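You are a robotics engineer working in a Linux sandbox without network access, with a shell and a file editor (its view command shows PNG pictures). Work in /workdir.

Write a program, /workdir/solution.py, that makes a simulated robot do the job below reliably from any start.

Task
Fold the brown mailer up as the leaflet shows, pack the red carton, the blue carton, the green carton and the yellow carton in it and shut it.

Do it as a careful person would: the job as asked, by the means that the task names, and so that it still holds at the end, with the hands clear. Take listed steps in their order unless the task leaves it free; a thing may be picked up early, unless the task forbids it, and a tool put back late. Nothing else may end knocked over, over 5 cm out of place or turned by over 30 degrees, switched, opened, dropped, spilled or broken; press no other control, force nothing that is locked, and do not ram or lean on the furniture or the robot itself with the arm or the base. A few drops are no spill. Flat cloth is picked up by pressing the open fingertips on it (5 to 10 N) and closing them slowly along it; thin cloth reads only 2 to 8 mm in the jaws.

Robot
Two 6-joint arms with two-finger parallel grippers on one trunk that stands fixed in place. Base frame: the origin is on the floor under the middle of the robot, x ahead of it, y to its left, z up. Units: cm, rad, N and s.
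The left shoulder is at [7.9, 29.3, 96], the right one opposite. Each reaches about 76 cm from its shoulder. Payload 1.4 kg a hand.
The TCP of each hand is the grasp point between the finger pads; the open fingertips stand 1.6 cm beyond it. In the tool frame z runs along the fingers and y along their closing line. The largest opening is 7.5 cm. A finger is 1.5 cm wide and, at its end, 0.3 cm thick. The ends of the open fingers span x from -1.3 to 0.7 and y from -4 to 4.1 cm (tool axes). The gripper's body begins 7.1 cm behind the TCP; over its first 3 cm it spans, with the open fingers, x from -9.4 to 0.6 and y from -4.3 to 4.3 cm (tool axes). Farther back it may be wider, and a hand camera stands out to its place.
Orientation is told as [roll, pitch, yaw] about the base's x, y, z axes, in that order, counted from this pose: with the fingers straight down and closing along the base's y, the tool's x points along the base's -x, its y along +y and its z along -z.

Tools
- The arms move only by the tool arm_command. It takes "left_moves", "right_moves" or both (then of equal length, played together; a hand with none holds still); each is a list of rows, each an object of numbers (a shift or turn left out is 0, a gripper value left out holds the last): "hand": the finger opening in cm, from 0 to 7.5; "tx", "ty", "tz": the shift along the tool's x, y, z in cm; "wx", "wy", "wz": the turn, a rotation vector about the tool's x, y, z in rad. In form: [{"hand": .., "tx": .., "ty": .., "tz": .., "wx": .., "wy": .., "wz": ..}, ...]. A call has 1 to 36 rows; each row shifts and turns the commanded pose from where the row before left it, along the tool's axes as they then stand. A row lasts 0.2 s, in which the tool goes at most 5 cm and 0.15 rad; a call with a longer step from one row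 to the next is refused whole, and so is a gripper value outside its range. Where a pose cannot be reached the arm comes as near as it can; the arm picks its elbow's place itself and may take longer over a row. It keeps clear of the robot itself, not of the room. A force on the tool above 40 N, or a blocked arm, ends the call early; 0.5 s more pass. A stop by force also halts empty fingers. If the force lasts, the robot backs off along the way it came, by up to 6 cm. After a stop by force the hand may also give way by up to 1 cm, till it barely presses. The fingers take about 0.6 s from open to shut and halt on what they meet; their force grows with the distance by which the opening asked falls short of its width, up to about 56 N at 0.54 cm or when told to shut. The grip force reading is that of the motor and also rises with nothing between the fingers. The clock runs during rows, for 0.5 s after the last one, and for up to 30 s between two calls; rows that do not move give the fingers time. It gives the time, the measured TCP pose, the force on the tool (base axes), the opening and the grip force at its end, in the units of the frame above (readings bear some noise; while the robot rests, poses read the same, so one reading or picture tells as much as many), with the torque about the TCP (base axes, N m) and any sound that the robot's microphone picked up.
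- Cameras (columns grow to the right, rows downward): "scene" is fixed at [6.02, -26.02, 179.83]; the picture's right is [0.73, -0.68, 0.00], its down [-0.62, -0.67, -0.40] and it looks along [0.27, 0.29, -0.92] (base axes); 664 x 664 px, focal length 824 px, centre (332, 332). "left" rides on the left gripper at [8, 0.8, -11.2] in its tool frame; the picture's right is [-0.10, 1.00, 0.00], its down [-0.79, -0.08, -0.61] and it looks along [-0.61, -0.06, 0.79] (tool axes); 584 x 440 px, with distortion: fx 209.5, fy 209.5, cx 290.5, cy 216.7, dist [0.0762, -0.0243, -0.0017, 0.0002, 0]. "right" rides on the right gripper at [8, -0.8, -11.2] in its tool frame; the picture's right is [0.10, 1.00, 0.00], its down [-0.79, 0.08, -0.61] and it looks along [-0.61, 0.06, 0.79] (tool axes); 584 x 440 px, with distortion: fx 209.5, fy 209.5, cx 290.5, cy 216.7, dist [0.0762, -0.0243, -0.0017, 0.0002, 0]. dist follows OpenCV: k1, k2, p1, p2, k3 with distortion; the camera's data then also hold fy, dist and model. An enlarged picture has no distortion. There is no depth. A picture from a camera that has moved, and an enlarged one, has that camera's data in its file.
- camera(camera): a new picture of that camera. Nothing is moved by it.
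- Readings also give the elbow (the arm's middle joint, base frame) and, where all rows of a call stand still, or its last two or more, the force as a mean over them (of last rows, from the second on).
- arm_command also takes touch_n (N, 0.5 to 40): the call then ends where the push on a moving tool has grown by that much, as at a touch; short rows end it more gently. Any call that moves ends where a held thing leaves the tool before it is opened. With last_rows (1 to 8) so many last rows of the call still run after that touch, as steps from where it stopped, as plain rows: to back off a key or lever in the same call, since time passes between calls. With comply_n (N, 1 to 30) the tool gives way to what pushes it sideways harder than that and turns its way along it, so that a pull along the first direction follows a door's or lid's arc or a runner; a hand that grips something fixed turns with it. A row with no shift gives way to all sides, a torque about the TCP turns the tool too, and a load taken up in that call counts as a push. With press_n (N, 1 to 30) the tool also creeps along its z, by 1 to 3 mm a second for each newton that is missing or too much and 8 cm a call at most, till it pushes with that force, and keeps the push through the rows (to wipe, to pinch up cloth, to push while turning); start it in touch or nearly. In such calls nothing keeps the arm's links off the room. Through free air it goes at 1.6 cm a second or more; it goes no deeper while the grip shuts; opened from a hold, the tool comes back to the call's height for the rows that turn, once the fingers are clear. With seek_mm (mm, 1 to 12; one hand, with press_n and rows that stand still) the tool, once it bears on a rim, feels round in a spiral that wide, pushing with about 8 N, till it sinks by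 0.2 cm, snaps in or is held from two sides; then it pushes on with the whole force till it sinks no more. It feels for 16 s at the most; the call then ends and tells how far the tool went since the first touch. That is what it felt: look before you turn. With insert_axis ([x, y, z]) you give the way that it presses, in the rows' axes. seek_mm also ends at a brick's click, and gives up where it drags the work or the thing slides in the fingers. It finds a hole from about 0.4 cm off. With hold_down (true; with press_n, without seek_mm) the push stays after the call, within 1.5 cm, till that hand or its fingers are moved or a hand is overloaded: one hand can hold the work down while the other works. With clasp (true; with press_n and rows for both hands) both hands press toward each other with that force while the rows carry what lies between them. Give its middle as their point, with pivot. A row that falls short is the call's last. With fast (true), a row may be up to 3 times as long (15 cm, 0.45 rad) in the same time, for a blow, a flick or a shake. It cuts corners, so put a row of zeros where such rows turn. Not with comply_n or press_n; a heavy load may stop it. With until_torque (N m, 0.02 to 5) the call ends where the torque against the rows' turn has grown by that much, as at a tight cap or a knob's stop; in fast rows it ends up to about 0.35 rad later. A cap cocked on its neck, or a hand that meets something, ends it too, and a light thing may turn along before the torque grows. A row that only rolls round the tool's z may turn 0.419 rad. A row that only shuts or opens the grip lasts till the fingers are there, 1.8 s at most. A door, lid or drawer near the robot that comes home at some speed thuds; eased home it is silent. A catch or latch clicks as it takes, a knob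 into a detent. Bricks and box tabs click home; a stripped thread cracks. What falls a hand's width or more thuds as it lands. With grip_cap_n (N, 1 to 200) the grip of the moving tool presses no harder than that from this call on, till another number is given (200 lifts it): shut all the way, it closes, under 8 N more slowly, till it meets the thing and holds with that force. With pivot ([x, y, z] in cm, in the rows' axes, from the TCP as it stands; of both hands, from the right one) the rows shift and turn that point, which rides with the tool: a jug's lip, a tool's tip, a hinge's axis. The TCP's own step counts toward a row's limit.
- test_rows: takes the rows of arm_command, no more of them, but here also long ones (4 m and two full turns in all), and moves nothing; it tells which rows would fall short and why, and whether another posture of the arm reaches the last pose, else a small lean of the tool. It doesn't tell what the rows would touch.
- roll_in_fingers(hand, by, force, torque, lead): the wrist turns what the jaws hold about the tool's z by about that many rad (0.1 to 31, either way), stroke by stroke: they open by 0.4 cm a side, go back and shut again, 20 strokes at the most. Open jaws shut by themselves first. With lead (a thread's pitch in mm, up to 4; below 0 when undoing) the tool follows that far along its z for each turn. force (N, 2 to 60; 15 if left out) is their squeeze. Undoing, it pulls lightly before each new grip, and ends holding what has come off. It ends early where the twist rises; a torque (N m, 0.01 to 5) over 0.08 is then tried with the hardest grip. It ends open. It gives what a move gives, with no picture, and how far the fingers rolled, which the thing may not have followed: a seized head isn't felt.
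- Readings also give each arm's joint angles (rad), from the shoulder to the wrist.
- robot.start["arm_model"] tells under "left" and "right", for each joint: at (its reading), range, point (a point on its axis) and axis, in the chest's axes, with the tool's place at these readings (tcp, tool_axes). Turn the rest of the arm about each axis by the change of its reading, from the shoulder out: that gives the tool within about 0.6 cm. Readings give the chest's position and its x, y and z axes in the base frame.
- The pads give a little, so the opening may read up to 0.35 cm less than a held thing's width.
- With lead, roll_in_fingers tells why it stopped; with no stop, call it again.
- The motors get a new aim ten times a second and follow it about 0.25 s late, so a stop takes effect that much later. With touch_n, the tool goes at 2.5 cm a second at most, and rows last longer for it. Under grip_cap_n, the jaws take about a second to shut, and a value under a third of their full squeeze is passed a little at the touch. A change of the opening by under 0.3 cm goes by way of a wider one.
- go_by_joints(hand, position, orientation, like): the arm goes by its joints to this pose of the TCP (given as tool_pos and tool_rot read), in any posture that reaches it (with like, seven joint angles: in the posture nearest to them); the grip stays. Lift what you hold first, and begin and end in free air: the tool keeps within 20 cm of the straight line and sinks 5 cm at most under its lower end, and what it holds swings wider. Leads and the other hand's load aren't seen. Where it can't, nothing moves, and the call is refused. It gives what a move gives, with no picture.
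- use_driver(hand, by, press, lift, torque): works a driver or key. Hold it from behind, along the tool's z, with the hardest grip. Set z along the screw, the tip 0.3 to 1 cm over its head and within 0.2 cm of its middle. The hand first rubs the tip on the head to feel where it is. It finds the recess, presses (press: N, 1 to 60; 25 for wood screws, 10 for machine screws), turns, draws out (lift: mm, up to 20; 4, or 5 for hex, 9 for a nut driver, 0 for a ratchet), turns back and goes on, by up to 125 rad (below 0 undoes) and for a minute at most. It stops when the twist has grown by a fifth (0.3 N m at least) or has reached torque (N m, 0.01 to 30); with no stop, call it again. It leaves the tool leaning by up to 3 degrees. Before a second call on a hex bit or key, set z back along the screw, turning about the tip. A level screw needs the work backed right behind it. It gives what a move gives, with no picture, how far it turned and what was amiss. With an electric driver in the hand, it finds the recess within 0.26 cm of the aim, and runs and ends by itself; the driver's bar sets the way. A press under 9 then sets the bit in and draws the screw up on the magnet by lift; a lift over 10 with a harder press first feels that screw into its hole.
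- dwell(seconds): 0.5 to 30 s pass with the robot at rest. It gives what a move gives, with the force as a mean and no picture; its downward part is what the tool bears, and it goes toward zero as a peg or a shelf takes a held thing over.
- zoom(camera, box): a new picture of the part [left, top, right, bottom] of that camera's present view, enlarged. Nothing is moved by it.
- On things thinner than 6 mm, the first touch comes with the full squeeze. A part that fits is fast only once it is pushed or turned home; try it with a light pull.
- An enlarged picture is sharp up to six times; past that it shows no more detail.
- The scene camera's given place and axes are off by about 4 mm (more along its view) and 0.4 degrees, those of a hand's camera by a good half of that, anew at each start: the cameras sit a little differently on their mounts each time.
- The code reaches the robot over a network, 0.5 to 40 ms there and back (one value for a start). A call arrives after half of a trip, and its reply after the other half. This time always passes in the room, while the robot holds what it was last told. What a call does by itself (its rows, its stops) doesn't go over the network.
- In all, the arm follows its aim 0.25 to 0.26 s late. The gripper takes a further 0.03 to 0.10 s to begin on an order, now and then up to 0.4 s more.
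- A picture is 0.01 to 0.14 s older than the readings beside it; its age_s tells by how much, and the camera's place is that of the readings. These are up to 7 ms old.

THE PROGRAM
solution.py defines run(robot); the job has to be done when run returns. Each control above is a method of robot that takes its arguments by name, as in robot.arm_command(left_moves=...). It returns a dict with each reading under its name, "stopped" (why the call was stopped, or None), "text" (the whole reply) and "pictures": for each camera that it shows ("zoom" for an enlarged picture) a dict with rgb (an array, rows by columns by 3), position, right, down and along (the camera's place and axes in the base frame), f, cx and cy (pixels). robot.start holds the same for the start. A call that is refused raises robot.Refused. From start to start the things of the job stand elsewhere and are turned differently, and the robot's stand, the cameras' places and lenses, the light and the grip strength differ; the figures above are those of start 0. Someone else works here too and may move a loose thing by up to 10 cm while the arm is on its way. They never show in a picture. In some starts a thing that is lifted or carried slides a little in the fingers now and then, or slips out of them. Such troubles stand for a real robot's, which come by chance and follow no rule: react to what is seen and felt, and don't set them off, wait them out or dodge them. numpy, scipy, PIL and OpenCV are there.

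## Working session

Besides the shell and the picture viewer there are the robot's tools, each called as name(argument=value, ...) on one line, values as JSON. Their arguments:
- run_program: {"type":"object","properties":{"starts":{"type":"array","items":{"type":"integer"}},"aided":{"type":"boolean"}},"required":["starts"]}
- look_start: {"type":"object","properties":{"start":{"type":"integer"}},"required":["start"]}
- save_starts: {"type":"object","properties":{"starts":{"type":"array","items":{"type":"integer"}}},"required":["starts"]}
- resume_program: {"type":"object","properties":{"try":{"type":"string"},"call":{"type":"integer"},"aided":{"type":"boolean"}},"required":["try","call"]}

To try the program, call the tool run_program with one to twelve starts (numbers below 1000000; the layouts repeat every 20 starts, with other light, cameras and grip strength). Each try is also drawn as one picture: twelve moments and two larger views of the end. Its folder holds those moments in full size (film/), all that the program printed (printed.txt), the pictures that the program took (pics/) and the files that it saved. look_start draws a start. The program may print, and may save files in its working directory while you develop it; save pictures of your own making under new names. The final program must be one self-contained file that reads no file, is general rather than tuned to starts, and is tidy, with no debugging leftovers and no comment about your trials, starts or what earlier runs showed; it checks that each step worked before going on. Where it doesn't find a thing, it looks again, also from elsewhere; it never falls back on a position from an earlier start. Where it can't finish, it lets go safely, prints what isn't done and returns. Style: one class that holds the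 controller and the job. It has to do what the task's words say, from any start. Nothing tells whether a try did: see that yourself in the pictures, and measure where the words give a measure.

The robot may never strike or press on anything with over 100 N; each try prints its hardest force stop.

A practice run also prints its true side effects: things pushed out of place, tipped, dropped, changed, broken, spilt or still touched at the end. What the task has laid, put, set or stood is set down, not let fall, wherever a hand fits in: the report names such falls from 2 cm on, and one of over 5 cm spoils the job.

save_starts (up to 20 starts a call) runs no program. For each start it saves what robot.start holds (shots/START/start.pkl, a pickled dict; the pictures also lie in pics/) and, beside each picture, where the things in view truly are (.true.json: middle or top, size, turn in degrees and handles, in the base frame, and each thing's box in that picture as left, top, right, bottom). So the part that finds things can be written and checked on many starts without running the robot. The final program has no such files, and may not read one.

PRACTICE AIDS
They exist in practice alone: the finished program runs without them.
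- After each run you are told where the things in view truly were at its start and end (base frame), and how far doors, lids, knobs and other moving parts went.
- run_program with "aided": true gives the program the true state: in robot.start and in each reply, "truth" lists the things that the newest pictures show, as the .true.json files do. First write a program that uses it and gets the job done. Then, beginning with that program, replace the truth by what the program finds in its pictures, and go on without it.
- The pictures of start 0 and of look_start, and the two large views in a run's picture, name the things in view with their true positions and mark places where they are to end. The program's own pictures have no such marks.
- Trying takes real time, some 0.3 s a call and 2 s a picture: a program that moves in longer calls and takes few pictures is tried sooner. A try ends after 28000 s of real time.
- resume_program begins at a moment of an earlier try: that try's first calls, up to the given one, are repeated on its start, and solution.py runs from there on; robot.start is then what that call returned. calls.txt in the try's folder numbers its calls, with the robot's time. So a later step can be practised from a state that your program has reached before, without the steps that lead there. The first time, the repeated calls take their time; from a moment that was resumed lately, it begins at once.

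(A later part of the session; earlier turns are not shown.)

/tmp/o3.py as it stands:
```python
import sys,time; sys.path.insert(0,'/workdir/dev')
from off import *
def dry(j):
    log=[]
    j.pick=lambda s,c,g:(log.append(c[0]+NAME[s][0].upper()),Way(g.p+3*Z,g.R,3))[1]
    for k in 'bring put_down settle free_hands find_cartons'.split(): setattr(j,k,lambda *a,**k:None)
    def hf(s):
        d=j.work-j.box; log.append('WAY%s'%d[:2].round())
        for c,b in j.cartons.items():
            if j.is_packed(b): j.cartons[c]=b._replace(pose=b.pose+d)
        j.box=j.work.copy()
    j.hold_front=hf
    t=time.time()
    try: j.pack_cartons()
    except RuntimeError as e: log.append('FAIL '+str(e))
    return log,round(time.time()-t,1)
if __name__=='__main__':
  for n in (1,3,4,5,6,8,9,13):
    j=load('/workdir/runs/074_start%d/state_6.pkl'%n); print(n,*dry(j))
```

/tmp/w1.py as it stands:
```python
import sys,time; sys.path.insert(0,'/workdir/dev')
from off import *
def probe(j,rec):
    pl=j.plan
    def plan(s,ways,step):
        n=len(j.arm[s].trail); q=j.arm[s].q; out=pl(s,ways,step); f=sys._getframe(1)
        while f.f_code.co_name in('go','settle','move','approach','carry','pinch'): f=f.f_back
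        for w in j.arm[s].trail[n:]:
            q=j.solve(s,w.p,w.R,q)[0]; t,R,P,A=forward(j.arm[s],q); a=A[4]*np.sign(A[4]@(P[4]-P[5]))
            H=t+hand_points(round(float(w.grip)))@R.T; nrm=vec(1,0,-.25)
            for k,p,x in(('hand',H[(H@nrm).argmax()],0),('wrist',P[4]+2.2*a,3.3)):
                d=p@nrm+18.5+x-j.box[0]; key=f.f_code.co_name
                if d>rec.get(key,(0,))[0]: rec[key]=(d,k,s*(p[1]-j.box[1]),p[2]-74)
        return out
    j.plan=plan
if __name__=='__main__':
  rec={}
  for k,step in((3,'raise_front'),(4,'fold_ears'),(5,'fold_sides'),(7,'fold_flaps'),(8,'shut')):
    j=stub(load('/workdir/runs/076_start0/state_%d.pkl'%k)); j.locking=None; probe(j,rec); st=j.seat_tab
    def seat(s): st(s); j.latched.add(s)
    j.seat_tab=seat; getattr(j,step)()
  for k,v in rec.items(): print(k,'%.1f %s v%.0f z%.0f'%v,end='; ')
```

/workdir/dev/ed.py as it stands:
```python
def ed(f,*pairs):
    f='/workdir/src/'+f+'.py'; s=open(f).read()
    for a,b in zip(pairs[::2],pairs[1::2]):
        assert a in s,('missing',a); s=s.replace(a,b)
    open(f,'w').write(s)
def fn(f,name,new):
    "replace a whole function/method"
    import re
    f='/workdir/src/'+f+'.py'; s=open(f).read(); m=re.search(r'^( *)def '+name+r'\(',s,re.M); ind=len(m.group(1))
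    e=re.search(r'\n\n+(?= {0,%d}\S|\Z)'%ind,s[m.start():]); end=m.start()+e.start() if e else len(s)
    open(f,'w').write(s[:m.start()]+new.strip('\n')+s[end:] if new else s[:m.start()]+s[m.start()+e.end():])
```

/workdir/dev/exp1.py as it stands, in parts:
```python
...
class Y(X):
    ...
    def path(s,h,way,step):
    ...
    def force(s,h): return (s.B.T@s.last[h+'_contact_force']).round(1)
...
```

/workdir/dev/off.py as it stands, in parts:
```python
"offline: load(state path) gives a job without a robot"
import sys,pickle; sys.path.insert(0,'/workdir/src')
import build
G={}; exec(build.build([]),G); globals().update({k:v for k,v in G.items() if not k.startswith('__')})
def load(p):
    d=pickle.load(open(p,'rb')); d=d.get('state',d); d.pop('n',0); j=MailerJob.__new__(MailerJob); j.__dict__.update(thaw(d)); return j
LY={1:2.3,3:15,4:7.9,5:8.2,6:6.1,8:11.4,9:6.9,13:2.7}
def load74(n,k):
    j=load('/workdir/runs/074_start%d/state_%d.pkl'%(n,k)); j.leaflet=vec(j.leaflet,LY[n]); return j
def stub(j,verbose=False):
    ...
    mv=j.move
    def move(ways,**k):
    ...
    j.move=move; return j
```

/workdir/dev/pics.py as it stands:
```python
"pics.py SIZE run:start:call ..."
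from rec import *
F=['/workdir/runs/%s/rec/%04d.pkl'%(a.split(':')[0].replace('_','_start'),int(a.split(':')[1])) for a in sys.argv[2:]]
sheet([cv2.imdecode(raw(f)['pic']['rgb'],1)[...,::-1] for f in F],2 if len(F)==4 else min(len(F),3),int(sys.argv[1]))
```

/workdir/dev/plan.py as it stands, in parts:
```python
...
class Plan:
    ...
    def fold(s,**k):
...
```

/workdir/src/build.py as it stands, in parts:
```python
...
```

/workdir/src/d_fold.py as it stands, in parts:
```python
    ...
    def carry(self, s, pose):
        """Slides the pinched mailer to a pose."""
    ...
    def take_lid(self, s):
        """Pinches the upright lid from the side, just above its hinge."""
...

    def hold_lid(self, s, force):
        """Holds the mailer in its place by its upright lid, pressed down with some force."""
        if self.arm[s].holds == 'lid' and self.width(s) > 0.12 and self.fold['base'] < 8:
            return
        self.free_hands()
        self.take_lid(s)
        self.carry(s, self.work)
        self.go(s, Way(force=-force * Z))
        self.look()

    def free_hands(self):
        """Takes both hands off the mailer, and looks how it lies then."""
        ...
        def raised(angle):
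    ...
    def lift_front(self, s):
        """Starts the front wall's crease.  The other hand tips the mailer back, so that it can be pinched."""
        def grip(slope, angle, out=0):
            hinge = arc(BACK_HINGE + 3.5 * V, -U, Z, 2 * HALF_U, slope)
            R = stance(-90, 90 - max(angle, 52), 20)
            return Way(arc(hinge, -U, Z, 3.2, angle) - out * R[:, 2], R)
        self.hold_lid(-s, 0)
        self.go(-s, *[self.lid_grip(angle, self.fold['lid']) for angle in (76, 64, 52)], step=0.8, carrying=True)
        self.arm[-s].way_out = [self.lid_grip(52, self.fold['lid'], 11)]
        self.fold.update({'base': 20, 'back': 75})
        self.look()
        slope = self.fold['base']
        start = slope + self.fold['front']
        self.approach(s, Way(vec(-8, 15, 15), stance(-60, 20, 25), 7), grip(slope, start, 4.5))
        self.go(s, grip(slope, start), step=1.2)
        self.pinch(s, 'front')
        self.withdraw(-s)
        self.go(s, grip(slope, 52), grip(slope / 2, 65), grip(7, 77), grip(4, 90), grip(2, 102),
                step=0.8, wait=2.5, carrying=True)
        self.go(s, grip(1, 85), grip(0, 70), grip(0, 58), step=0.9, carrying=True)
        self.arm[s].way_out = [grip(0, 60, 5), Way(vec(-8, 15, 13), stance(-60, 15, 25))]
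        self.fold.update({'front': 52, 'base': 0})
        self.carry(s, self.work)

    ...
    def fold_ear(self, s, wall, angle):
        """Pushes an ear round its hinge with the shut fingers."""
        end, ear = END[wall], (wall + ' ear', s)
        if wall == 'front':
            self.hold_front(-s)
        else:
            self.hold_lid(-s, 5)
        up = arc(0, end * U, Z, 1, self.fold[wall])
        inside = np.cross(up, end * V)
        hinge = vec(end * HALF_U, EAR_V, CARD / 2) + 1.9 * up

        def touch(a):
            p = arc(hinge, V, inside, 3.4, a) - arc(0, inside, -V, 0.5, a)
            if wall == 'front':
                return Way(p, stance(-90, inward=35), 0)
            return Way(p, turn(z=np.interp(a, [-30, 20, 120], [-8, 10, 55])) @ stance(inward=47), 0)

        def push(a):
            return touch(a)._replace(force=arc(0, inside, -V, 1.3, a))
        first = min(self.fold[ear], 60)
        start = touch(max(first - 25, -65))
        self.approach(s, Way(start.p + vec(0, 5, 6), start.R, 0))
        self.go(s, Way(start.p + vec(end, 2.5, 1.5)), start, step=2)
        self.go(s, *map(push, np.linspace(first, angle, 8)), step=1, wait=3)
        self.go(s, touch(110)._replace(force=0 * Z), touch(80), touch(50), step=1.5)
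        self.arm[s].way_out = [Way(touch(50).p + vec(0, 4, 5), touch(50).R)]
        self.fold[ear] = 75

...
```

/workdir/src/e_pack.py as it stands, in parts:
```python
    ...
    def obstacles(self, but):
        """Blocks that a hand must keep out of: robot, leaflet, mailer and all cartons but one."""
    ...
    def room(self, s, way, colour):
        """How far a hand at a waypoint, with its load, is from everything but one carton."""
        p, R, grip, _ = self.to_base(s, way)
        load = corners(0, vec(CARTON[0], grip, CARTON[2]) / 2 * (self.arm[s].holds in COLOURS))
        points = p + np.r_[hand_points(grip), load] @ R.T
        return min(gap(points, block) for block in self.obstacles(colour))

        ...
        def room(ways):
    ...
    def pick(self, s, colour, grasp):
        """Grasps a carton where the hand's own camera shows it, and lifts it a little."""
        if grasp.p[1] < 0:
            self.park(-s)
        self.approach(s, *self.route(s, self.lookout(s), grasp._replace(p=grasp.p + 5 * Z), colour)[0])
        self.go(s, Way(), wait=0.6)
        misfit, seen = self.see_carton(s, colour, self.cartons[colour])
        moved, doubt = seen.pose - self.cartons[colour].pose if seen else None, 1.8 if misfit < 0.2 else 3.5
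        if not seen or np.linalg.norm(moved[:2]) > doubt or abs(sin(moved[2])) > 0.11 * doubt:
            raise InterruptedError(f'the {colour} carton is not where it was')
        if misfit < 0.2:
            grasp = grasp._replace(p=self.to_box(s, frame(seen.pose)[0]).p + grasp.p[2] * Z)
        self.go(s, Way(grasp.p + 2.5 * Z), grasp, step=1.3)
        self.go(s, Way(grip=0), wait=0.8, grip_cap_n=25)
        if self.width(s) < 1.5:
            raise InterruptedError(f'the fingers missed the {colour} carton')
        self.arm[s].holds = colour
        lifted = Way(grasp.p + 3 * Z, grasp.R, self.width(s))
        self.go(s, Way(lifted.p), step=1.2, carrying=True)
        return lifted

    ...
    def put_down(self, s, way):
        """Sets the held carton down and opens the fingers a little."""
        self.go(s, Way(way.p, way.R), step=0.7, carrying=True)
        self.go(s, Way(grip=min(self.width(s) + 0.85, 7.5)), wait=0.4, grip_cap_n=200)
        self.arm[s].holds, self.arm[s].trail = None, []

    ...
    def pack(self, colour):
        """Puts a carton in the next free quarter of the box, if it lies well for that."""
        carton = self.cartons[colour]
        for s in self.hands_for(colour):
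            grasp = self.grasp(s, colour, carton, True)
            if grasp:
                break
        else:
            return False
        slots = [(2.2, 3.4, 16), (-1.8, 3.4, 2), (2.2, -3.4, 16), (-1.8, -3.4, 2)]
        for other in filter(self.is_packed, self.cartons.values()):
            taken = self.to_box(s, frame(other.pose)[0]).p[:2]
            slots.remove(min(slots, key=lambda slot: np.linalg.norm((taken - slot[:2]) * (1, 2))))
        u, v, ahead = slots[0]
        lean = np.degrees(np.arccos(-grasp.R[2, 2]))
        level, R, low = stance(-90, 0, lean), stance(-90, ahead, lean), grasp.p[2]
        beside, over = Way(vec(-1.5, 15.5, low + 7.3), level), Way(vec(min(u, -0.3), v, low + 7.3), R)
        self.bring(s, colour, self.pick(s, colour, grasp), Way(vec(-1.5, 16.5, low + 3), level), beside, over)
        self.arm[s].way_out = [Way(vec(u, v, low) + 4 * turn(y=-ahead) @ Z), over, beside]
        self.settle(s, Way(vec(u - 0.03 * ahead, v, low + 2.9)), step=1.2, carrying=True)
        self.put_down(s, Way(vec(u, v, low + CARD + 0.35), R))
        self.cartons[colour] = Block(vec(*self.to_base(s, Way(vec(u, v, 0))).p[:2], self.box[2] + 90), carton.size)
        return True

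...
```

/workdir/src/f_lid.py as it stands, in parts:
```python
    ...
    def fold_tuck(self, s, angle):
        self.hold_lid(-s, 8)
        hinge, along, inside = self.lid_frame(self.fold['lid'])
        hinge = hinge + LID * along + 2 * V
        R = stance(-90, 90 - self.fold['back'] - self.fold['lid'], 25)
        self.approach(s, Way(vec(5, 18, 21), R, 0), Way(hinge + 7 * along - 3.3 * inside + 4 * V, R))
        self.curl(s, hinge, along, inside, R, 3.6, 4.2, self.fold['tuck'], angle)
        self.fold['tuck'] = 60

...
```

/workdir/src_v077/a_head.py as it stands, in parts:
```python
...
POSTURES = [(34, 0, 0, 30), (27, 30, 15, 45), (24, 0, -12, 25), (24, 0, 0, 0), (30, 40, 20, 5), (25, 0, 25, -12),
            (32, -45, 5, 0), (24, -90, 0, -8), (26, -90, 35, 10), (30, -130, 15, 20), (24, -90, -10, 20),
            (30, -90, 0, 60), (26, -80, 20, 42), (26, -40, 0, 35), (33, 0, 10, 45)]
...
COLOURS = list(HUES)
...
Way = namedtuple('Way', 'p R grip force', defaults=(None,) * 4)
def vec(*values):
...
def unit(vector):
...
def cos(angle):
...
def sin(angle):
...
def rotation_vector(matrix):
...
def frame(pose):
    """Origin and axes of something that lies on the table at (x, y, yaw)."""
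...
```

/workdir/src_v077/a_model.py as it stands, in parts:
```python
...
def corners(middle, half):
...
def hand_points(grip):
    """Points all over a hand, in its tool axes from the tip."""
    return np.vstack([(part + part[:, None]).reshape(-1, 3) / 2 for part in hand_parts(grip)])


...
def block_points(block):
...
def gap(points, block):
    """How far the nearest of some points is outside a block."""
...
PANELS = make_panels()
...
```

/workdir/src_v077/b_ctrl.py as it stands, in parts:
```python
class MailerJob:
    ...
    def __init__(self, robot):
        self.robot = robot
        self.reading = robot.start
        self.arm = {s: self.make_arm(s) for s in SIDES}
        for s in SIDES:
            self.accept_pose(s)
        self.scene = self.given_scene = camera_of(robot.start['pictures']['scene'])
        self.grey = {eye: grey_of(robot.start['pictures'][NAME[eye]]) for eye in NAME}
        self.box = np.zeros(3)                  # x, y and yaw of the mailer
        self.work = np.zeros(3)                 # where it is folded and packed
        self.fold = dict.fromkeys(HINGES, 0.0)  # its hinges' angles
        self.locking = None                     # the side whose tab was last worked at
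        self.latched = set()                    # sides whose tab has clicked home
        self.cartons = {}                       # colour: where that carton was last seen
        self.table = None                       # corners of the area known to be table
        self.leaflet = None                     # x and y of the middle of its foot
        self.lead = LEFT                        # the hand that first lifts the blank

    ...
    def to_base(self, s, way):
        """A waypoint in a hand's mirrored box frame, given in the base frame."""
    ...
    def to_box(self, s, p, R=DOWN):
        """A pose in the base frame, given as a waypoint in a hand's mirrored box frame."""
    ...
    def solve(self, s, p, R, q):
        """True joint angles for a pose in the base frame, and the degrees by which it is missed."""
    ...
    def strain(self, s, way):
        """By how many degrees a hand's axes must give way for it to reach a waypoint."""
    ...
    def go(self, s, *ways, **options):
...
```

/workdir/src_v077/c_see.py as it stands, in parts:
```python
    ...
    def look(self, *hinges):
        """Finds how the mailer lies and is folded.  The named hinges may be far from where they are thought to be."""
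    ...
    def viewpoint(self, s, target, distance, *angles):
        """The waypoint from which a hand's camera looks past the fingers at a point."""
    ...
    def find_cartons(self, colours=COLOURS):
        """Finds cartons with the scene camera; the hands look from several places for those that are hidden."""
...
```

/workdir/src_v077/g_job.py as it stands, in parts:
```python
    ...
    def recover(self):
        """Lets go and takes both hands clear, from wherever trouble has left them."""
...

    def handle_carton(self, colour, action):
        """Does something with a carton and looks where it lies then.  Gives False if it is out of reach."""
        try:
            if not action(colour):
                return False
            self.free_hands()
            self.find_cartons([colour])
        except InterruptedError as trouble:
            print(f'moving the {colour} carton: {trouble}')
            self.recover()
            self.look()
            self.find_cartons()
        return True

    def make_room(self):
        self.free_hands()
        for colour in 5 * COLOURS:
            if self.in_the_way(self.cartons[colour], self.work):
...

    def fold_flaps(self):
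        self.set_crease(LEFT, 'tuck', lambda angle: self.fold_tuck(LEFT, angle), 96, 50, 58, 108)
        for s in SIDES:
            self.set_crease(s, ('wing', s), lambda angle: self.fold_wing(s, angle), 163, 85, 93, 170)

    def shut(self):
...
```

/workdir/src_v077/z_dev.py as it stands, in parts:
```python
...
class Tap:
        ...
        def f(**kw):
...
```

```bash
cd /workdir/dev && cat > /tmp/w2.py <<'E'
import sys,time; sys.path.insert(0,'/workdir/dev')
import off
from off import *
ob=G['off_beam']; rec={}
def spy(w):
    o=ob(w); f=sys._getframe(1)
    while f.f_code.co_name in('go','settle','move','approach','carry','pinch','plan'): f=f.f_back
    a=np.degrees(np.linalg.norm(rotation_vector(o.R@w.R.T))); k=f.f_code.co_name; s=sys._getframe(1).f_locals['s']
    st=j.solve(s,o.p,o.R,j.arm[s].q)[1]
    if a>1 or st>3: rec[k]=np.maximum(rec.get(k,(0,0)),(round(a),round(st)))
    return o
G['off_beam']=spy
for x in (36,34,32,30):
  rec={}
  for k,step in((3,'raise_front'),(4,'fold_ears'),(5,'fold_sides'),(7,'fold_flaps'),(8,'shut')):
    j=stub(load('/workdir/runs/076_start0/state_%d.pkl'%k)); j.locking=None; st=j.seat_tab; j.free_hands(); j.work=vec(x,1,0); j.box=j.work.copy(); j.leaflet=vec(70,0)
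    def seat(s): st(s); j.latched.add(s)
    j.seat_tab=seat; getattr(j,step)()
  print(x,{k:v.tolist() for k,v in rec.items()})
E
python3 /tmp/w2.py; grep -h "MARK [78]" ../runs/07[678]_*/log.txt | awk '{print $9}' | cut -d, -f1 | sort -n | head -12 | tr '\n' ' '
```

```text
36 {'lift_front': [16, 0], 'withdraw': [4, 4], 'fold_front': [2, 0], 'roll_wall': [8, 0], 'seat_tab': [4, 0]}
34 {'lift_front': [24, 0], 'withdraw': [16, 0], 'fold_front': [14, 0], 'raise_flap': [10, 0], 'roll_wall': [18, 0], 'seat_tab': [12, 0]}
32 {'lift_front': [30, 0], 'withdraw': [30, 0], 'fold_front': [24, 0], 'fold_ear': [2, 0], 'raise_flap': [20, 0], 'roll_wall': [22, 0], 'seat_tab': [22, 0]}
30 {'lift_front': [46, 0], 'withdraw': [32, 0], 'fold_front': [40, 0], 'fold_ear': [16, 0], 'raise_flap': [28, 0], 'roll_wall': [28, 0], 'seat_tab': [22, 0]}
35.7 35.7 36.1 36.1 36.3 36.4 36.4 36.4 36.4 36.5 36.5 36.5 
```

```bash
cd /workdir && cat > /tmp/e.py <<'E'
import sys; sys.path.insert(0,'/workdir/dev')
from ed import *
ed('a_model',"""    return np.vstack([(part + part[:, None]).reshape(-1, 3) / 2 for part in hand_parts(grip)])
""","""    points = [(share * part + (1 - share) * part[:, None]).reshape(-1, 3)
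              for part in hand_parts(grip) for share in (0.25, 0.5)]
    return np.unique(np.vstack(points), axis=0)
""")
ed('d_fold','''    def hold_lid(self, s, force):
        """Holds the mailer in its place by its upright lid, pressed down with some force."""
''','''    def clear_of_leaflet(self, s):
        """The work place, turned away as far as it takes for a wrist to pass between the mailer and the leaflet."""
        return self.work + max(self.work[0] + 23.5 - self.leaflet[0], 0) * vec(-0.4, 0, 2 * s)

    def hold_lid(self, s, force, place):
        """Holds the mailer at a place by its upright lid, pressed down with some force."""
''',"""        self.take_lid(s)
        self.carry(s, self.work)
""","""        self.take_lid(s)
        self.carry(s, place)
""","self.hold_lid(-s, 0)","self.hold_lid(-s, 0, self.clear_of_leaflet(-s))","self.hold_lid(-s, 5)","self.hold_lid(-s, 5, self.clear_of_leaflet(s))")
ed('f_lid',"self.hold_lid(-s, 8)","self.hold_lid(-s, 8, self.work)")
ed('g_job',"""    def fold_flaps(self):
""","""    def fold_flaps(self):
        self.work[0] = min(self.work[0], self.leaflet[0] - 22)
""")
fn('g_job','handle_carton','''
    def handle_carton(self, colour, action):
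        """Does something with a carton and looks where it lies then.  Gives False if it is out of reach."""
        before = self.cartons[colour].pose
        try:
            if not action(colour):
                return False
            self.free_hands()
            self.find_cartons([colour])
        except InterruptedError as trouble:
            print(f'moving the {colour} carton: {trouble}')
            self.recover()
            self.look()
            self.find_cartons()
        self.confirmed = colour if np.linalg.norm((self.cartons[colour].pose - before)[:2]) < 1 else None
        return True
''')
ed('b_ctrl',"""        self.table = None  ""","""        self.confirmed = None                   # the carton that a second look has found unmoved
        self.table = None  """)
ed('e_pack',"""        moved, doubt = seen.pose - self.cartons[colour].pose if seen else None, 1.8 if misfit < 0.2 else 3.5
        if not seen or np.linalg.norm(moved[:2]) > doubt or abs(sin(moved[2])) > 0.11 * doubt:
            raise InterruptedError(f'the {colour} carton is not where it was')
        if misfit < 0.2:
            grasp = grasp._replace(p=self.to_box(s, frame(seen.pose)[0]).p + grasp.p[2] * Z)
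""","""        if misfit < 0.2:
            moved = seen.pose - self.cartons[colour].pose
            if np.linalg.norm(moved[:2]) > (3 if colour == self.confirmed else 1.8) or abs(sin(moved[2])) > 0.2:
                raise InterruptedError(f'the {colour} carton is not where it was')
            grasp = grasp._replace(p=self.to_box(s, frame(seen.pose)[0]).p + grasp.p[2] * Z)
        elif colour != self.confirmed:
            raise InterruptedError(f'the hand does not see the {colour} carton clearly')
""",'''        """How far a hand at a waypoint, with its load, is from everything but one carton."""
''','''        """How far a hand at a waypoint, with its load and its wrist's motor, is from everything but one carton."""
''',"""        points = p + np.r_[hand_points(grip), load] @ R.T
""","""        motor = corners(R @ vec(-4.4, 0, -19) + 6.2 * unit(U - R[0, 2] * R[:, 2]), 2.5)
        points = p + np.r_[hand_points(grip) @ R.T, load @ R.T, motor]
""")
E
python3 /tmp/e.py; cat /tmp/o7.py; cat > /tmp/w3.py <<'E'
import sys,time,glob; sys.path[:0]=['/workdir/dev','/tmp']
from o3 import *
j=load('/workdir/runs/078_start33/rec/0459.pkl'); print('33',*dry(j))
L={}
for f in sorted(glob.glob('/workdir/runs/07[678]_*/state_6.pkl')): L[int(f.split('start')[1].split('/')[0])%20]=f
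for n,f in sorted(L.items()):
    j=load(f.replace('_6.p','_1.p')); j.cartons={}; c=[]
    for s in SIDES:
        target = j.to_base(s, Way(vec(5, 1, 0))).p; k=0
        for distance, *angles in POSTURES:
            way = j.viewpoint(s, target, distance, *angles)
            way = next((raised for raised in (way._replace(p=way.p + up * Z) for up in range(0, 13, 2)) if raised.p[2] > 8 and j.room(s, raised, None) > 3.5), None)
            k+= not(way is None or j.strain(s, way) > 25)
        c.append(k)
    print(n,c,*dry(load(f)))
E
python3 /tmp/w3.py
```

```text
exec(open('/tmp/o3.py').read().split("if __name__")[0])
import glob
for n in (1,3,4,5,6,8,9,13):
    j=load74(n,6); print(n,*dry(j))
for n in (0,2,7,11,12,14,15,16,17,18,19):
    j=load('/workdir/runs/076_start%d/state_6.pkl'%n); print(n,*dry(j))
j=stub(load('/workdir/runs/076_start7/state_8.pkl'),True); j.lower_lid(1); j.withdraw(1); j.tuck_in(1)
33 ['rL', 'rL', 'gL', 'gL'] 0.9
0 [15, 15] ['gL', 'yR', 'rL', 'bR', 'bR'] 0.6
1 [15, 15] ['bR', 'yR', 'rL', 'rL', 'gL', 'gL'] 1.2
2 [15, 15] ['gL', 'bR', 'yR', 'rL', 'rL'] 0.7
3 [15, 14] ['rL', 'bR', 'gL', 'yL'] 0.3
4 [15, 15] ['rL', 'gL', 'bR', 'yR'] 0.3
5 [15, 15] ['rL', 'yR', 'gL', 'bR'] 0.3
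6 [15, 14] ['bR', 'rL', 'yR', 'gL'] 0.3
7 [15, 15] ['bR', 'yR', 'rL', 'gL'] 0.3
8 [15, 15] ['rL', 'bR', 'bR', 'yR', 'yR', 'gL', 'gL'] 1.4
9 [15, 15] ['rL', 'gL', 'yR', 'bR', 'bR'] 0.7
10 [15, 14] ['rL', 'gL', 'yR', 'bL'] 0.3
11 [15, 15] ['bR', 'rL', 'yR', 'gL'] 0.4
12 [15, 14] ['rL', 'gL', 'bR', 'bR', 'yR', 'yR'] 0.9
13 [15, 14] ['bR', 'yR', 'rL', 'rL', 'gL', 'gL'] 1.3
14 [15, 14] ['bR', 'yR', 'rL', 'rL', 'gL', 'gL'] 1.2
15 [15, 15] ['gL', 'rL', 'bR', 'yR', 'yR'] 0.6
16 [15, 15] ['gL', 'bR', 'yR', 'rL', 'rL'] 0.6
17 [15, 15] ['bR', 'yR', 'gL', 'rR', 'rR'] 0.6
18 [15, 15] ['bR', 'yR', 'gL', 'rL', 'rL'] 0.6
19 [15, 15] ['yR', 'gL', 'bR', 'rL', 'rL'] 0.6
```

```bash
cd /workdir && cat > /tmp/w4.py <<'E'
import sys,time,glob; sys.path[:0]=['/workdir/dev','/tmp']
from w1 import *
for run in ('076_start0','077_start28','078_start32'):
  for hand in SIDES:
    rec={}; out={}
    for k,step in((2,'raise_back'),(3,'raise_front'),(4,'fold_ears'),(5,'fold_sides'),(7,'last')):
      j=stub(load('/workdir/runs/%s/state_%d.pkl'%(run,k))); j.locking=None; rec={}; probe(j,rec); st=j.seat_tab; j.near_hand=lambda:hand
      def seat(s): st(s); j.latched.add(s)
      j.seat_tab=seat; j.last=lambda:(j.fold_flaps(),j.shut()); j.fold['back ear',j.lead]=max(j.fold['back ear',j.lead],15)
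      getattr(j,step)()
      for k,v in rec.items():
        if v[0]>98: out[step+'.'+k]='%.1f %s y%.0f z%.0f'%(v[0]-100,*v[1:])
    print(run,hand,out)
E
sed -i 's/d=p@nrm+18.5+x-j.box\[0\]/d=p@nrm+118.5+x-j.leaflet[0]/; s/s\*(p\[1\]-j.box\[1\])/s*(p[1]-j.leaflet[1])/' /tmp/w1.py; python3 /tmp/w4.py
cat > /tmp/mc.py <<'E'
import sys,time,glob; sys.path[:0]=['/workdir/dev','/tmp']
from o3 import *
rng=np.random.default_rng(int(sys.argv[1])); L={}
for f in sorted(glob.glob('/workdir/runs/07[678]_*/state_6.pkl')): L[int(f.split('start')[1].split('/')[0])%20]=f
N=W=0
for it in range(int(sys.argv[2])):
  for n,f in sorted(L.items()):
    j=load(f); j.confirmed=None; c=rng.choice(COLOURS); b=j.cartons[c]
    while 1:
        a=rng.uniform(0,360); B=b._replace(pose=b.pose+vec(cos(a),sin(a),0)*rng.uniform(3,10)+vec(0,0,rng.uniform(-30,30))); P=block_points(B)
        if min(gap(P,o) for o in j.obstacles(c))>0.8 and j.table[0,1]-2<P[:,1].min() and P[:,1].max()<j.table[1,1]+2: break
    j.cartons[c]=B; r=j.to_box(1,frame(B.pose)[0]).p[:2].round(1); log,t=dry(j); N+=1; W+=any('WAY' in x for x in log)
    if any('FAIL' in x for x in log) or t>15: print(n,c,r,round(B.pose[2]%180),log,t,flush=True)
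print(N,W)
E
(timeout 500 python3 /tmp/mc.py 1 6 > /tmp/mc1.txt &  timeout 500 python3 /tmp/mc.py 2 6 > /tmp/mc2.txt; wait); cat /tmp/mc1.txt /tmp/mc2.txt
```

```text
076_start0 1 {'raise_back.withdraw': '-0.1 wrist y19 z29', 'raise_back.fold_back': '8.3 hand y11 z10', 'fold_ears.withdraw': '-0.9 wrist y29 z17'}
076_start0 -1 {'raise_back.fold_back': '-1.0 hand y21 z11', 'fold_ears.withdraw': '-0.9 wrist y29 z17'}
077_start28 1 {'raise_back.fold_back': '-0.2 hand y7 z10', 'raise_front.withdraw': '1.0 wrist y35 z14', 'raise_front.lift_front': '-0.6 wrist y28 z15'}
077_start28 -1 {'raise_back.fold_back': '1.0 hand y29 z10', 'raise_front.withdraw': '-1.0 wrist y16 z11', 'raise_front.lift_front': '-1.1 wrist y14 z11'}
078_start32 1 {'raise_back.fold_back': '-1.5 hand y8 z10', 'raise_front.withdraw': '-2.0 wrist y35 z15'}
078_start32 -1 {'raise_back.fold_back': '-0.7 hand y21 z10'}
120 6
120 2
```

```bash
cd /workdir && sed -i 's/self.work\[0\] + 23.5 - self.leaflet/self.work[0] + 24 - self.leaflet/' src/d_fold.py; grep -h -A1 "left the tool" runs/0[67]*/log.txt | grep -v "left the tool\|^--" | awk '{print $3}' | sort | uniq -c; grep -l thud runs/0[67]*/log.txt; python3 - <<'E'
import glob,re,numpy as np
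# where packed cartons ended (truth) relative to their slots
import sys; sys.path.insert(0,'/workdir/dev')
from off import *
R=[]
for f in sorted(glob.glob('/workdir/runs/07[4678]_*/state_7.pkl')):
    j=load(f); j.box=j.T['box']
    for c,t in j.T['cartons'].items():
        u,v,z=j.to_box(1,vec(*t['centre'])).p; R.append((abs(abs(v)-3.4),min(abs(u-2.3),abs(u+1.7)),abs((t['yaw']-j.box[2])%180-90),z,f[14:25],c))
for k in range(4): print([(round(r[k],1),r[4],r[5]) for r in sorted(R,key=lambda r:-r[k])[:5]])
E
```

```text
      2 bring
      7 lower_lid
      6 shut_lid
     12 tuck_in
      5 withdraw
[(np.float64(0.7), '077_start37', 'green'), (np.float64(0.6), '074_start1/', 'red'), (np.float64(0.5), '077_start27', 'red'), (np.float64(0.5), '077_start25', 'green'), (np.float64(0.5), '077_start31', 'green')]
[(np.float64(1.9), '074_start3/', 'green'), (np.float64(1.4), '077_start28', 'green'), (np.float64(1.3), '074_start3/', 'yellow'), (np.float64(1.2), '077_start21', 'blue'), (np.float64(1.1), '074_start3/', 'red')]
[(np.float64(5.0), '077_start25', 'yellow'), (np.float64(5.0), '077_start26', 'blue'), (np.float64(4.0), '077_start21', 'red'), (np.float64(4.0), '077_start23', 'green'), (np.float64(4.0), '077_start23', 'yellow')]
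[(np.float64(2.3), '077_start23', 'yellow'), (np.float64(2.3), '077_start27', 'green'), (np.float64(2.3), '077_start31', 'yellow'), (np.float64(1.9), '074_start3/', 'yellow'), (np.float64(1.3), '074_start1/', 'red')]
```

```bash
cd /workdir && grep -B3 -A14 "left the tool" runs/0[67]*/log.txt | grep -B4 -A14 " bring " | cut -c6-190 | head -50; grep -h "MARK 7" runs/077_start2[37]/log.txt | cut -c1-80; grep -B14 "MARK 7" runs/077_start23/log.txt | cut -c1-140
```

```text
074_start3/log.txt-435 629 pick l @13.7,26.9,0.8 e-0.1,0.4,0.3 F-1,-0,2 w5.79  box 37.2,7.5,1.0/0
074_start3/log.txt-436 632 pick l @13.7,26.9,0.8 e0.0,0.5,0.1 F-4,-0,2 w3.08  box 37.2,7.5,1.0/0
074_start3/log.txt-437 633 pick l @13.7,26.9,3.8 e0.4,0.4,0.0 F1,1,-3 w3.08  box 37.2,7.5,1.0/0
074_start3/log.txt:  !! stopped in row 35 (left hand): the held thing left the tool; the commanded pose is now the measured one
074_start3/log.txt-438 641 bring l @-1.5,5.8,8.5 e0.0,0.0,0.0 F3,-2,-2 w0.00  box 37.2,7.5,1.0/0
074_start3/log.txt:moving the green carton: stopped in row 35 (left hand): the held thing left the tool; the commanded pose is now the measured one
074_start3/log.txt-440 643 withdraw l @-1.6,6.4,13.3 e0.1,-0.2,-0.1 F0,-1,-2 w0.00  box 37.2,7.5,1.0/0
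074_start3/log.txt-441 647 withdraw l @0.1,24.0,14.0 e0.1,0.1,0.0 F-4,-1,0 w7.48  box 37.2,7.5,1.0/0
074_start3/log.txt-  look 443 37.1,7.5,0.2 | err -0.1,-0.0,-0.8
074_start3/log.txt-  see scene 1.15 red 0.4,-5.8,11.7 
074_start3/log.txt-  see scene 1.49 blue 0.1,-6.8,7.5 
074_start3/log.txt-  see scene 1.93 yellow 0.1,-7.2,0.5 
074_start3/log.txt-  see scene 1.53 blue 0.1,-6.9,9.0 
074_start3/log.txt-  see scene 0.02 green 0.0,-0.2,0.1 
074_start3/log.txt-  see left 0.79 red 1.4,-4.1,40.0 
074_start3/log.txt-  see left 0.34 blue 0.7,-2.2,-0.7 
074_start3/log.txt-  see right 0.17 red 0.2,0.3,-0.8 
074_start3/log.txt-  see right 0.02 yellow -0.1,-0.3,-0.5 
074_start3/log.txt-  cartons red 2.4,3.8/89 blue 3.1,-5.4/90 green -0.1,15.8/88 yellow 18.4,-8.3/109

076_start18/log.txt-406 598 pick r @15.4,24.0,0.8 e-0.3,-0.2,0.0 F1,-0,2 w5.80  box 36.8,-4.9,0.0/0
076_start18/log.txt-407 601 pick r @15.4,24.0,0.8 e-0.1,-0.1,-0.0 F-5,1,1 w3.09  box 36.8,-4.9,0.0/0
076_start18/log.txt-408 602 pick r @15.4,24.0,3.8 e-0.1,-0.1,-0.2 F0,-0,-2 w3.09  box 36.8,-4.9,0.0/0
076_start18/log.txt:  !! stopped in row 13 (right hand): the held thing left the tool; the commanded pose is now the measured one
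076_start18/log.txt-409 605 bring r @-1.6,17.4,4.2 e0.0,0.0,0.0 F0,1,1 w0.31  box 36.8,-4.9,0.0/0
076_start18/log.txt:moving the yellow carton: stopped in row 13 (right hand): the held thing left the tool; the commanded pose is now the measured one
076_start18/log.txt-411 607 withdraw r @-1.6,18.1,10.9 e0.3,0.1,-0.3 F1,-0,-1 w0.00  box 36.8,-4.9,0.0/0
076_start18/log.txt-412 611 withdraw r @0.2,24.0,14.0 e0.1,0.3,-0.2 F-4,-1,-1 w7.52  box 36.8,-4.9,0.0/0
076_start18/log.txt-  look 414 36.7,-4.9,-0.3 | err -0.1,0.0,-0.3
076_start18/log.txt-  see scene 0.10 red -0.0,0.1,2.0 
076_start18/log.txt-  see scene 0.09 blue 0.1,0.1,0.1 
076_start18/log.txt-  see scene 0.12 green 0.1,0.2,1.8 
076_start18/log.txt-  see scene 0.16 yellow 0.1,0.1,1.1 
076_start18/log.txt-  see scene 0.02 yellow -0.0,0.1,0.4 
076_start18/log.txt-  cartons red 12.1,13.7/84 blue 2.5,-3.8/90 green 16.9,11.1/139 yellow 3.1,-23.4/75
076_start18/log.txt-423 616 approach r @3.1,23.4,5.8 e-0.4,-0.2,-0.0 F3,0,-1 w5.81  box 36.8,-4.9,0.0/0
076_start18/log.txt-  see right 0.02 yellow 0.1,0.1,0.7 
076_start18/log.txt-425 618 pick r @3.3,23.4,0.8 e-0.3,-0.1,0.0 F-0,-0,1 w5.81  box 36.8,-4.9,0.0/0
076_start18/log.txt-426 621 pick r @3.3,23.4,0.8 e-0.1,-0.0,-0.1 F-0,1,1 w3.10  box 36.8,-4.9,0.0/0
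== MARK 7 call 434 t 658.3 box 37.4,7.3,0.0/0 F=87 B=88 Lfe=89 Lbe=89 Lo=90 Lt=8
== MARK 7 call 470 t 709.2 box 36.7,-1.5,-1.0/0 F=87 B=87 Lfe=89 Lbe=89 Lo=90 Lt
420 636 pick l @18.1,-7.8,0.8 e0.1,-0.1,0.1 F-3,1,1 w3.11  box 37.7,7.3,0.0/0
421 637 pick l @18.1,-7.8,3.8 e-0.0,-0.1,-0.2 F7,-4,-1 w3.11  box 37.7,7.3,0.0/0
422 644 bring l @-1.8,-3.4,8.2 e-0.1,0.1,-0.0 F-3,2,-0 w3.11  box 37.7,7.3,0.0/0
423 645 pack l @-1.9,-3.4,3.8 e-0.4,0.2,-0.2 F0,0,2 w3.11  box 37.7,7.3,0.0/0
424 646 pack l @-1.9,-3.4,3.8 e0.0,0.0,-0.1 F-3,2,0 w3.11  box 37.7,7.3,0.0/0
425 647 put_down l @-1.8,-3.4,1.5 e0.1,-0.3,0.4 F-2,2,15 w3.09  box 37.7,7.3,0.0/0
426 650 put_down l @-1.8,-3.4,1.5 e0.1,-0.5,0.6 F1,1,0 w3.88  box 37.4,7.3,0.0/0
427 651 withdraw l @-1.8,-3.4,1.5 e0.5,-0.6,0.3 F-3,1,4 w3.88  box 37.4,7.3,0.0/0
428 652 withdraw l @-1.9,-3.4,4.8 e0.1,-0.2,-0.1 F1,0,-3 w3.88  box 37.4,7.3,0.0/0
429 656 withdraw l @-0.2,24.0,14.0 e0.1,0.1,-0.2 F-4,-2,-0 w7.48  box 37.4,7.3,0.0/0
430 658 withdraw r @0.2,24.0,14.0 e-0.4,0.2,-0.0 F-3,-1,-1 w7.49  box 37.4,7.3,0.0/0
  look 431 37.3,7.2,-0.1 | err -0.1,-0.1,-0.1
  see scene 0.08 yellow 0.4,0.3,-3.1 
  cartons red 2.1,3.6/89 blue 2.2,-2.6/94 green -0.6,3.4/96 yellow -0.6,-3.0/91
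== MARK 7 call 434 t 658.3 box 37.4,7.3,0.0/0 F=87 B=88 Lfe=89 Lbe=89 Lo=90 Lt=81 Li=98 Rfe=89 Rbe=89 Ro=90 Rt=81 Ri=98
```

```bash
cd /workdir/dev && grep -h "MARK 7" ../runs/077_start31/log.txt | cut -c1-30; grep -B12 "MARK 7" ../runs/077_start27/log.txt | cut -c1-120 | head -6; grep -B12 "MARK 7" ../runs/077_start31/log.txt | cut -c1-120 | head -6; python3 pics.py 420 077_23:434 077_27:470 077_31:$(grep -h "MARK 7" ../runs/077_start31/log.txt | awk '{print $5}'); grep -h "put_down" ../runs/07[78]_*/log.txt | grep "w3\.[01]" | awk '{print $5,$7}' | sed 's/F//' | awk '{split($2,a,","); if (a[3]>6) print}' | tr '\n' ';'
```

```text
== MARK 7 call 614 t 764.8 box
458 692 pick l @17.3,15.0,3.8 e-0.0,0.2,-0.1 F1,-0,-3 w3.09  box 36.8,-1.5,-1.0/0
459 698 bring l @-1.8,3.4,8.2 e-0.3,0.2,0.0 F-3,2,0 w3.09  box 36.8,-1.5,-1.0/0
460 699 pack l @-1.9,3.4,3.8 e-0.3,0.3,-0.0 F1,1,2 w3.09  box 36.8,-1.5,-1.0/0
461 700 pack l @-1.9,3.4,3.8 e0.1,-0.0,0.0 F-2,3,1 w3.09  box 36.8,-1.5,-1.0/0
462 702 put_down l @-1.8,3.4,1.5 e0.1,0.1,0.3 F-0,2,9 w3.07  box 36.8,-1.5,-1.0/0
463 703 put_down l @-1.8,3.4,1.5 e0.3,-0.1,0.1 F-1,1,1 w3.89  box 36.7,-1.5,-1.0/0
602 749 pick r @22.1,14.8,3.8 e0.2,0.0,-0.2 F8,-2,-1 w3.10  box 39.5,3.1,1.0/0
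603 754 bring r @-1.8,3.4,8.2 e-0.3,-0.1,-0.1 F-4,3,1 w3.10  box 39.5,3.1,1.0/0
604 755 pack r @-1.9,3.4,3.8 e-0.5,0.2,-0.2 F-0,-1,2 w3.10  box 39.5,3.1,1.0/0
605 756 pack r @-1.9,3.4,3.8 e0.1,0.0,-0.2 F-4,3,1 w3.10  box 39.5,3.1,1.0/0
606 757 put_down r @-1.8,3.4,1.5 e0.0,0.1,0.3 F-2,4,13 w3.11  box 39.5,3.1,1.0/0
607 759 put_down r @-1.8,3.4,1.5 e0.4,-0.1,0.0 F1,1,1 w4.03  box 39.2,3.0,-1.0/0
@-1.8,-3.4,1.5 -2,2,15;@-1.8,3.4,1.5 -0,2,9;@-0.0,16.0,1.0 -3,1,7;@-1.8,3.4,1.5 -1,1,11;@2.2,3.4,1.5 -6,3,9;@-1.8,3.4,1.5 -2,4,13;@2.2,3.4,1.5 -6,3,10;@-1.8,3.4,1.5 -1,3,10;@2.2,3.4,1.5 -4,2,12;@2.2,3.4,1.5 -5,3,7;@2.2,3.4,1.5 -6,3,8;@-3.0,16.0,1.0 -1,1,7;
```

View /tmp/m.png

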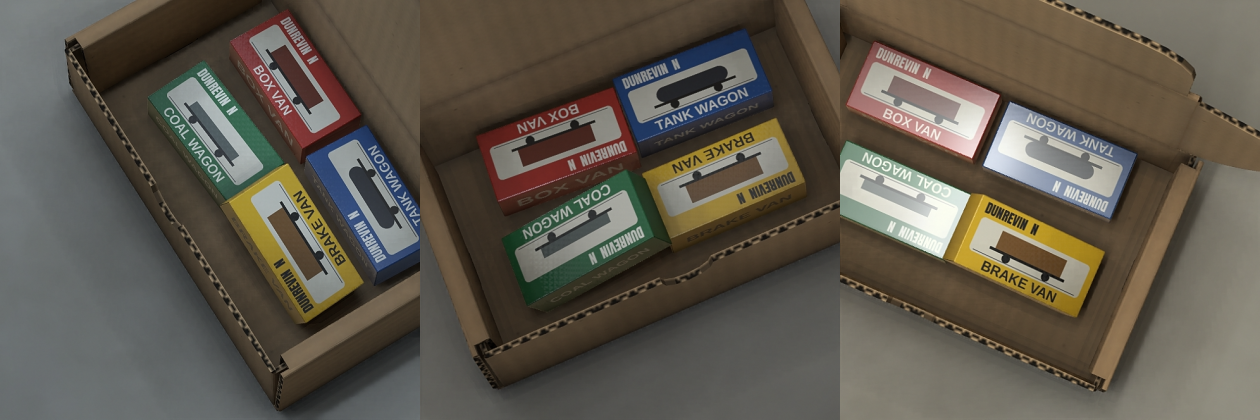

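```bash
cd /workdir && grep -h -A1 " pick .*,5.8 " runs/078_*/log.txt | grep see | awk '{split($5,a,","); d=sqrt(a[1]^2+a[2]^2); if(d>0.45 && $3<1) printf "%s %s; ",$3,$5}'; echo; python3 - <<'E'
import glob,re,numpy as np
import sys; sys.path.insert(0,'/workdir/dev')
from off import *
for run in ('076','077','078'):
  R=[]
  for f in sorted(glob.glob('/workdir/runs/%s_*/state_7.pkl'%run)):
    j=load(f); j.box=j.T['box']
    for c,t in j.T['cartons'].items():
        u,v,z=j.to_box(1,vec(*t['centre'])).p; R.append((abs(v),u,z))
  R=np.array(R); print(run,np.sort(R[:,0]).round(1),'\n  u',np.sort(R[:,1]).round(1),R[:,2].max())
print(PANELS['wing',1].outline[:,:2].round(1).tolist(),PANELS['tuck'].outline[:,0].max())
E
```

```text
0.79 0.7,-2.0,79.0; 0.05 0.4,0.4,0.1; 0.07 0.1,0.5,-0.2; 
076 [3.  3.  3.1 3.1 3.2 3.2 3.2 3.2 3.2 3.2 3.2 3.3 3.3 3.3 3.3 3.3 3.3 3.3 3.3 3.3 3.4 3.4 3.4 3.4 3.4 3.4 3.5 3.5 3.5 3.5 3.5 3.5 3.5 3.5 3.6 3.8] 
  u [-1.8 -1.8 -1.6 -1.6 -1.5 -1.5 -1.5 -1.5 -1.4 -1.4 -1.4 -1.4 -1.4 -1.4 -1.4 -1.3 -1.3 -1.3  2.3  2.7  2.7  3.   3.1  3.1  3.1  3.2  3.2  3.2  3.3  3.3  3.4  3.4  3.4  3.4  3.4  3.4] 1.2999999999999972
077 [2.9 2.9 2.9 2.9 3.  3.  3.1 3.1 3.1 3.1 3.1 3.2 3.2 3.2 3.3 3.3 3.3 3.3 3.3 3.3 3.3 3.3 3.4 3.4 3.4 3.4 3.4 3.4 3.4 3.4 3.4 3.4 3.4 3.5 3.5 3.5 3.5 3.6 3.6 3.6 3.6 3.6 3.7 3.7 3.7 3.9 3.9 4.1] 
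  u [-1.6 -1.6 -1.6 -1.5 -1.5 -1.5 -1.4 -1.4 -1.4 -1.4 -1.4 -1.4 -1.3 -1.3 -1.3 -1.3 -1.3 -1.2 -1.2 -1.1 -1.1 -1.1 -1.  -0.3  2.8  2.9  3.   3.   3.   3.1  3.1  3.1  3.1  3.1  3.2  3.2  3.2  3.2  3.3  3.3  3.3  3.3  3.4  3.4  3.4  3.4  3.4  3.5] 2.299999999999997
078 [2.9 3.  3.1 3.1 3.1 3.1 3.1 3.1 3.1 3.2 3.2 3.2 3.2 3.2 3.2 3.2 3.2 3.3 3.3 3.3 3.3 3.3 3.3 3.3 3.4 3.4 3.4 3.4 3.4 3.4 3.4 3.4 3.4 3.4 3.5 3.5 3.5 3.5 3.5 3.6] 
  u [-1.6 -1.6 -1.6 -1.6 -1.5 -1.5 -1.5 -1.4 -1.4 -1.4 -1.4 -1.4 -1.4 -1.3 -1.3 -1.3 -1.3 -1.3 -1.1 -1.1  3.   3.   3.   3.   3.1  3.1  3.1  3.1  3.2  3.3  3.3  3.3  3.3  3.3  3.3  3.3  3.4  3.4  3.4  3.4] 1.2999999999999972
[[10.9, 7.8], [11.0, 8.4], [11.4, 9.2], [11.8, 9.9], [12.8, 10.8], [13.8, 11.6], [15.0, 12.3], [18.2, 12.3], [19.8, 7.8]] 25.37
```

```bash
cd /workdir && cat > /tmp/e.py <<'E'
import sys; sys.path.insert(0,'/workdir/dev')
from ed import *
ed('e_pack','''        """Sets the held carton down and opens the fingers a little."""
        self.go(s, Way(way.p, way.R), step=0.7, carrying=True)
''','''        """Sets the held carton down, on whatever it meets first, and opens the fingers a little."""
        with suppress(InterruptedError):
            self.go(s, Way(way.p, way.R), step=0.5, carrying=True, touch_n=20)
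''',"[(2.2, 3.4, 16), (-1.8, 3.4, 2), (2.2, -3.4, 16), (-1.8, -3.4, 2)]","[(2.2, 3.65, 16), (-1.8, 3.65, 2), (2.2, -3.65, 16), (-1.8, -3.65, 2)]")
E
python3 /tmp/e.py; python3 src/build.py TRUTH=False GUARD=False
```

```text
(no output)
```

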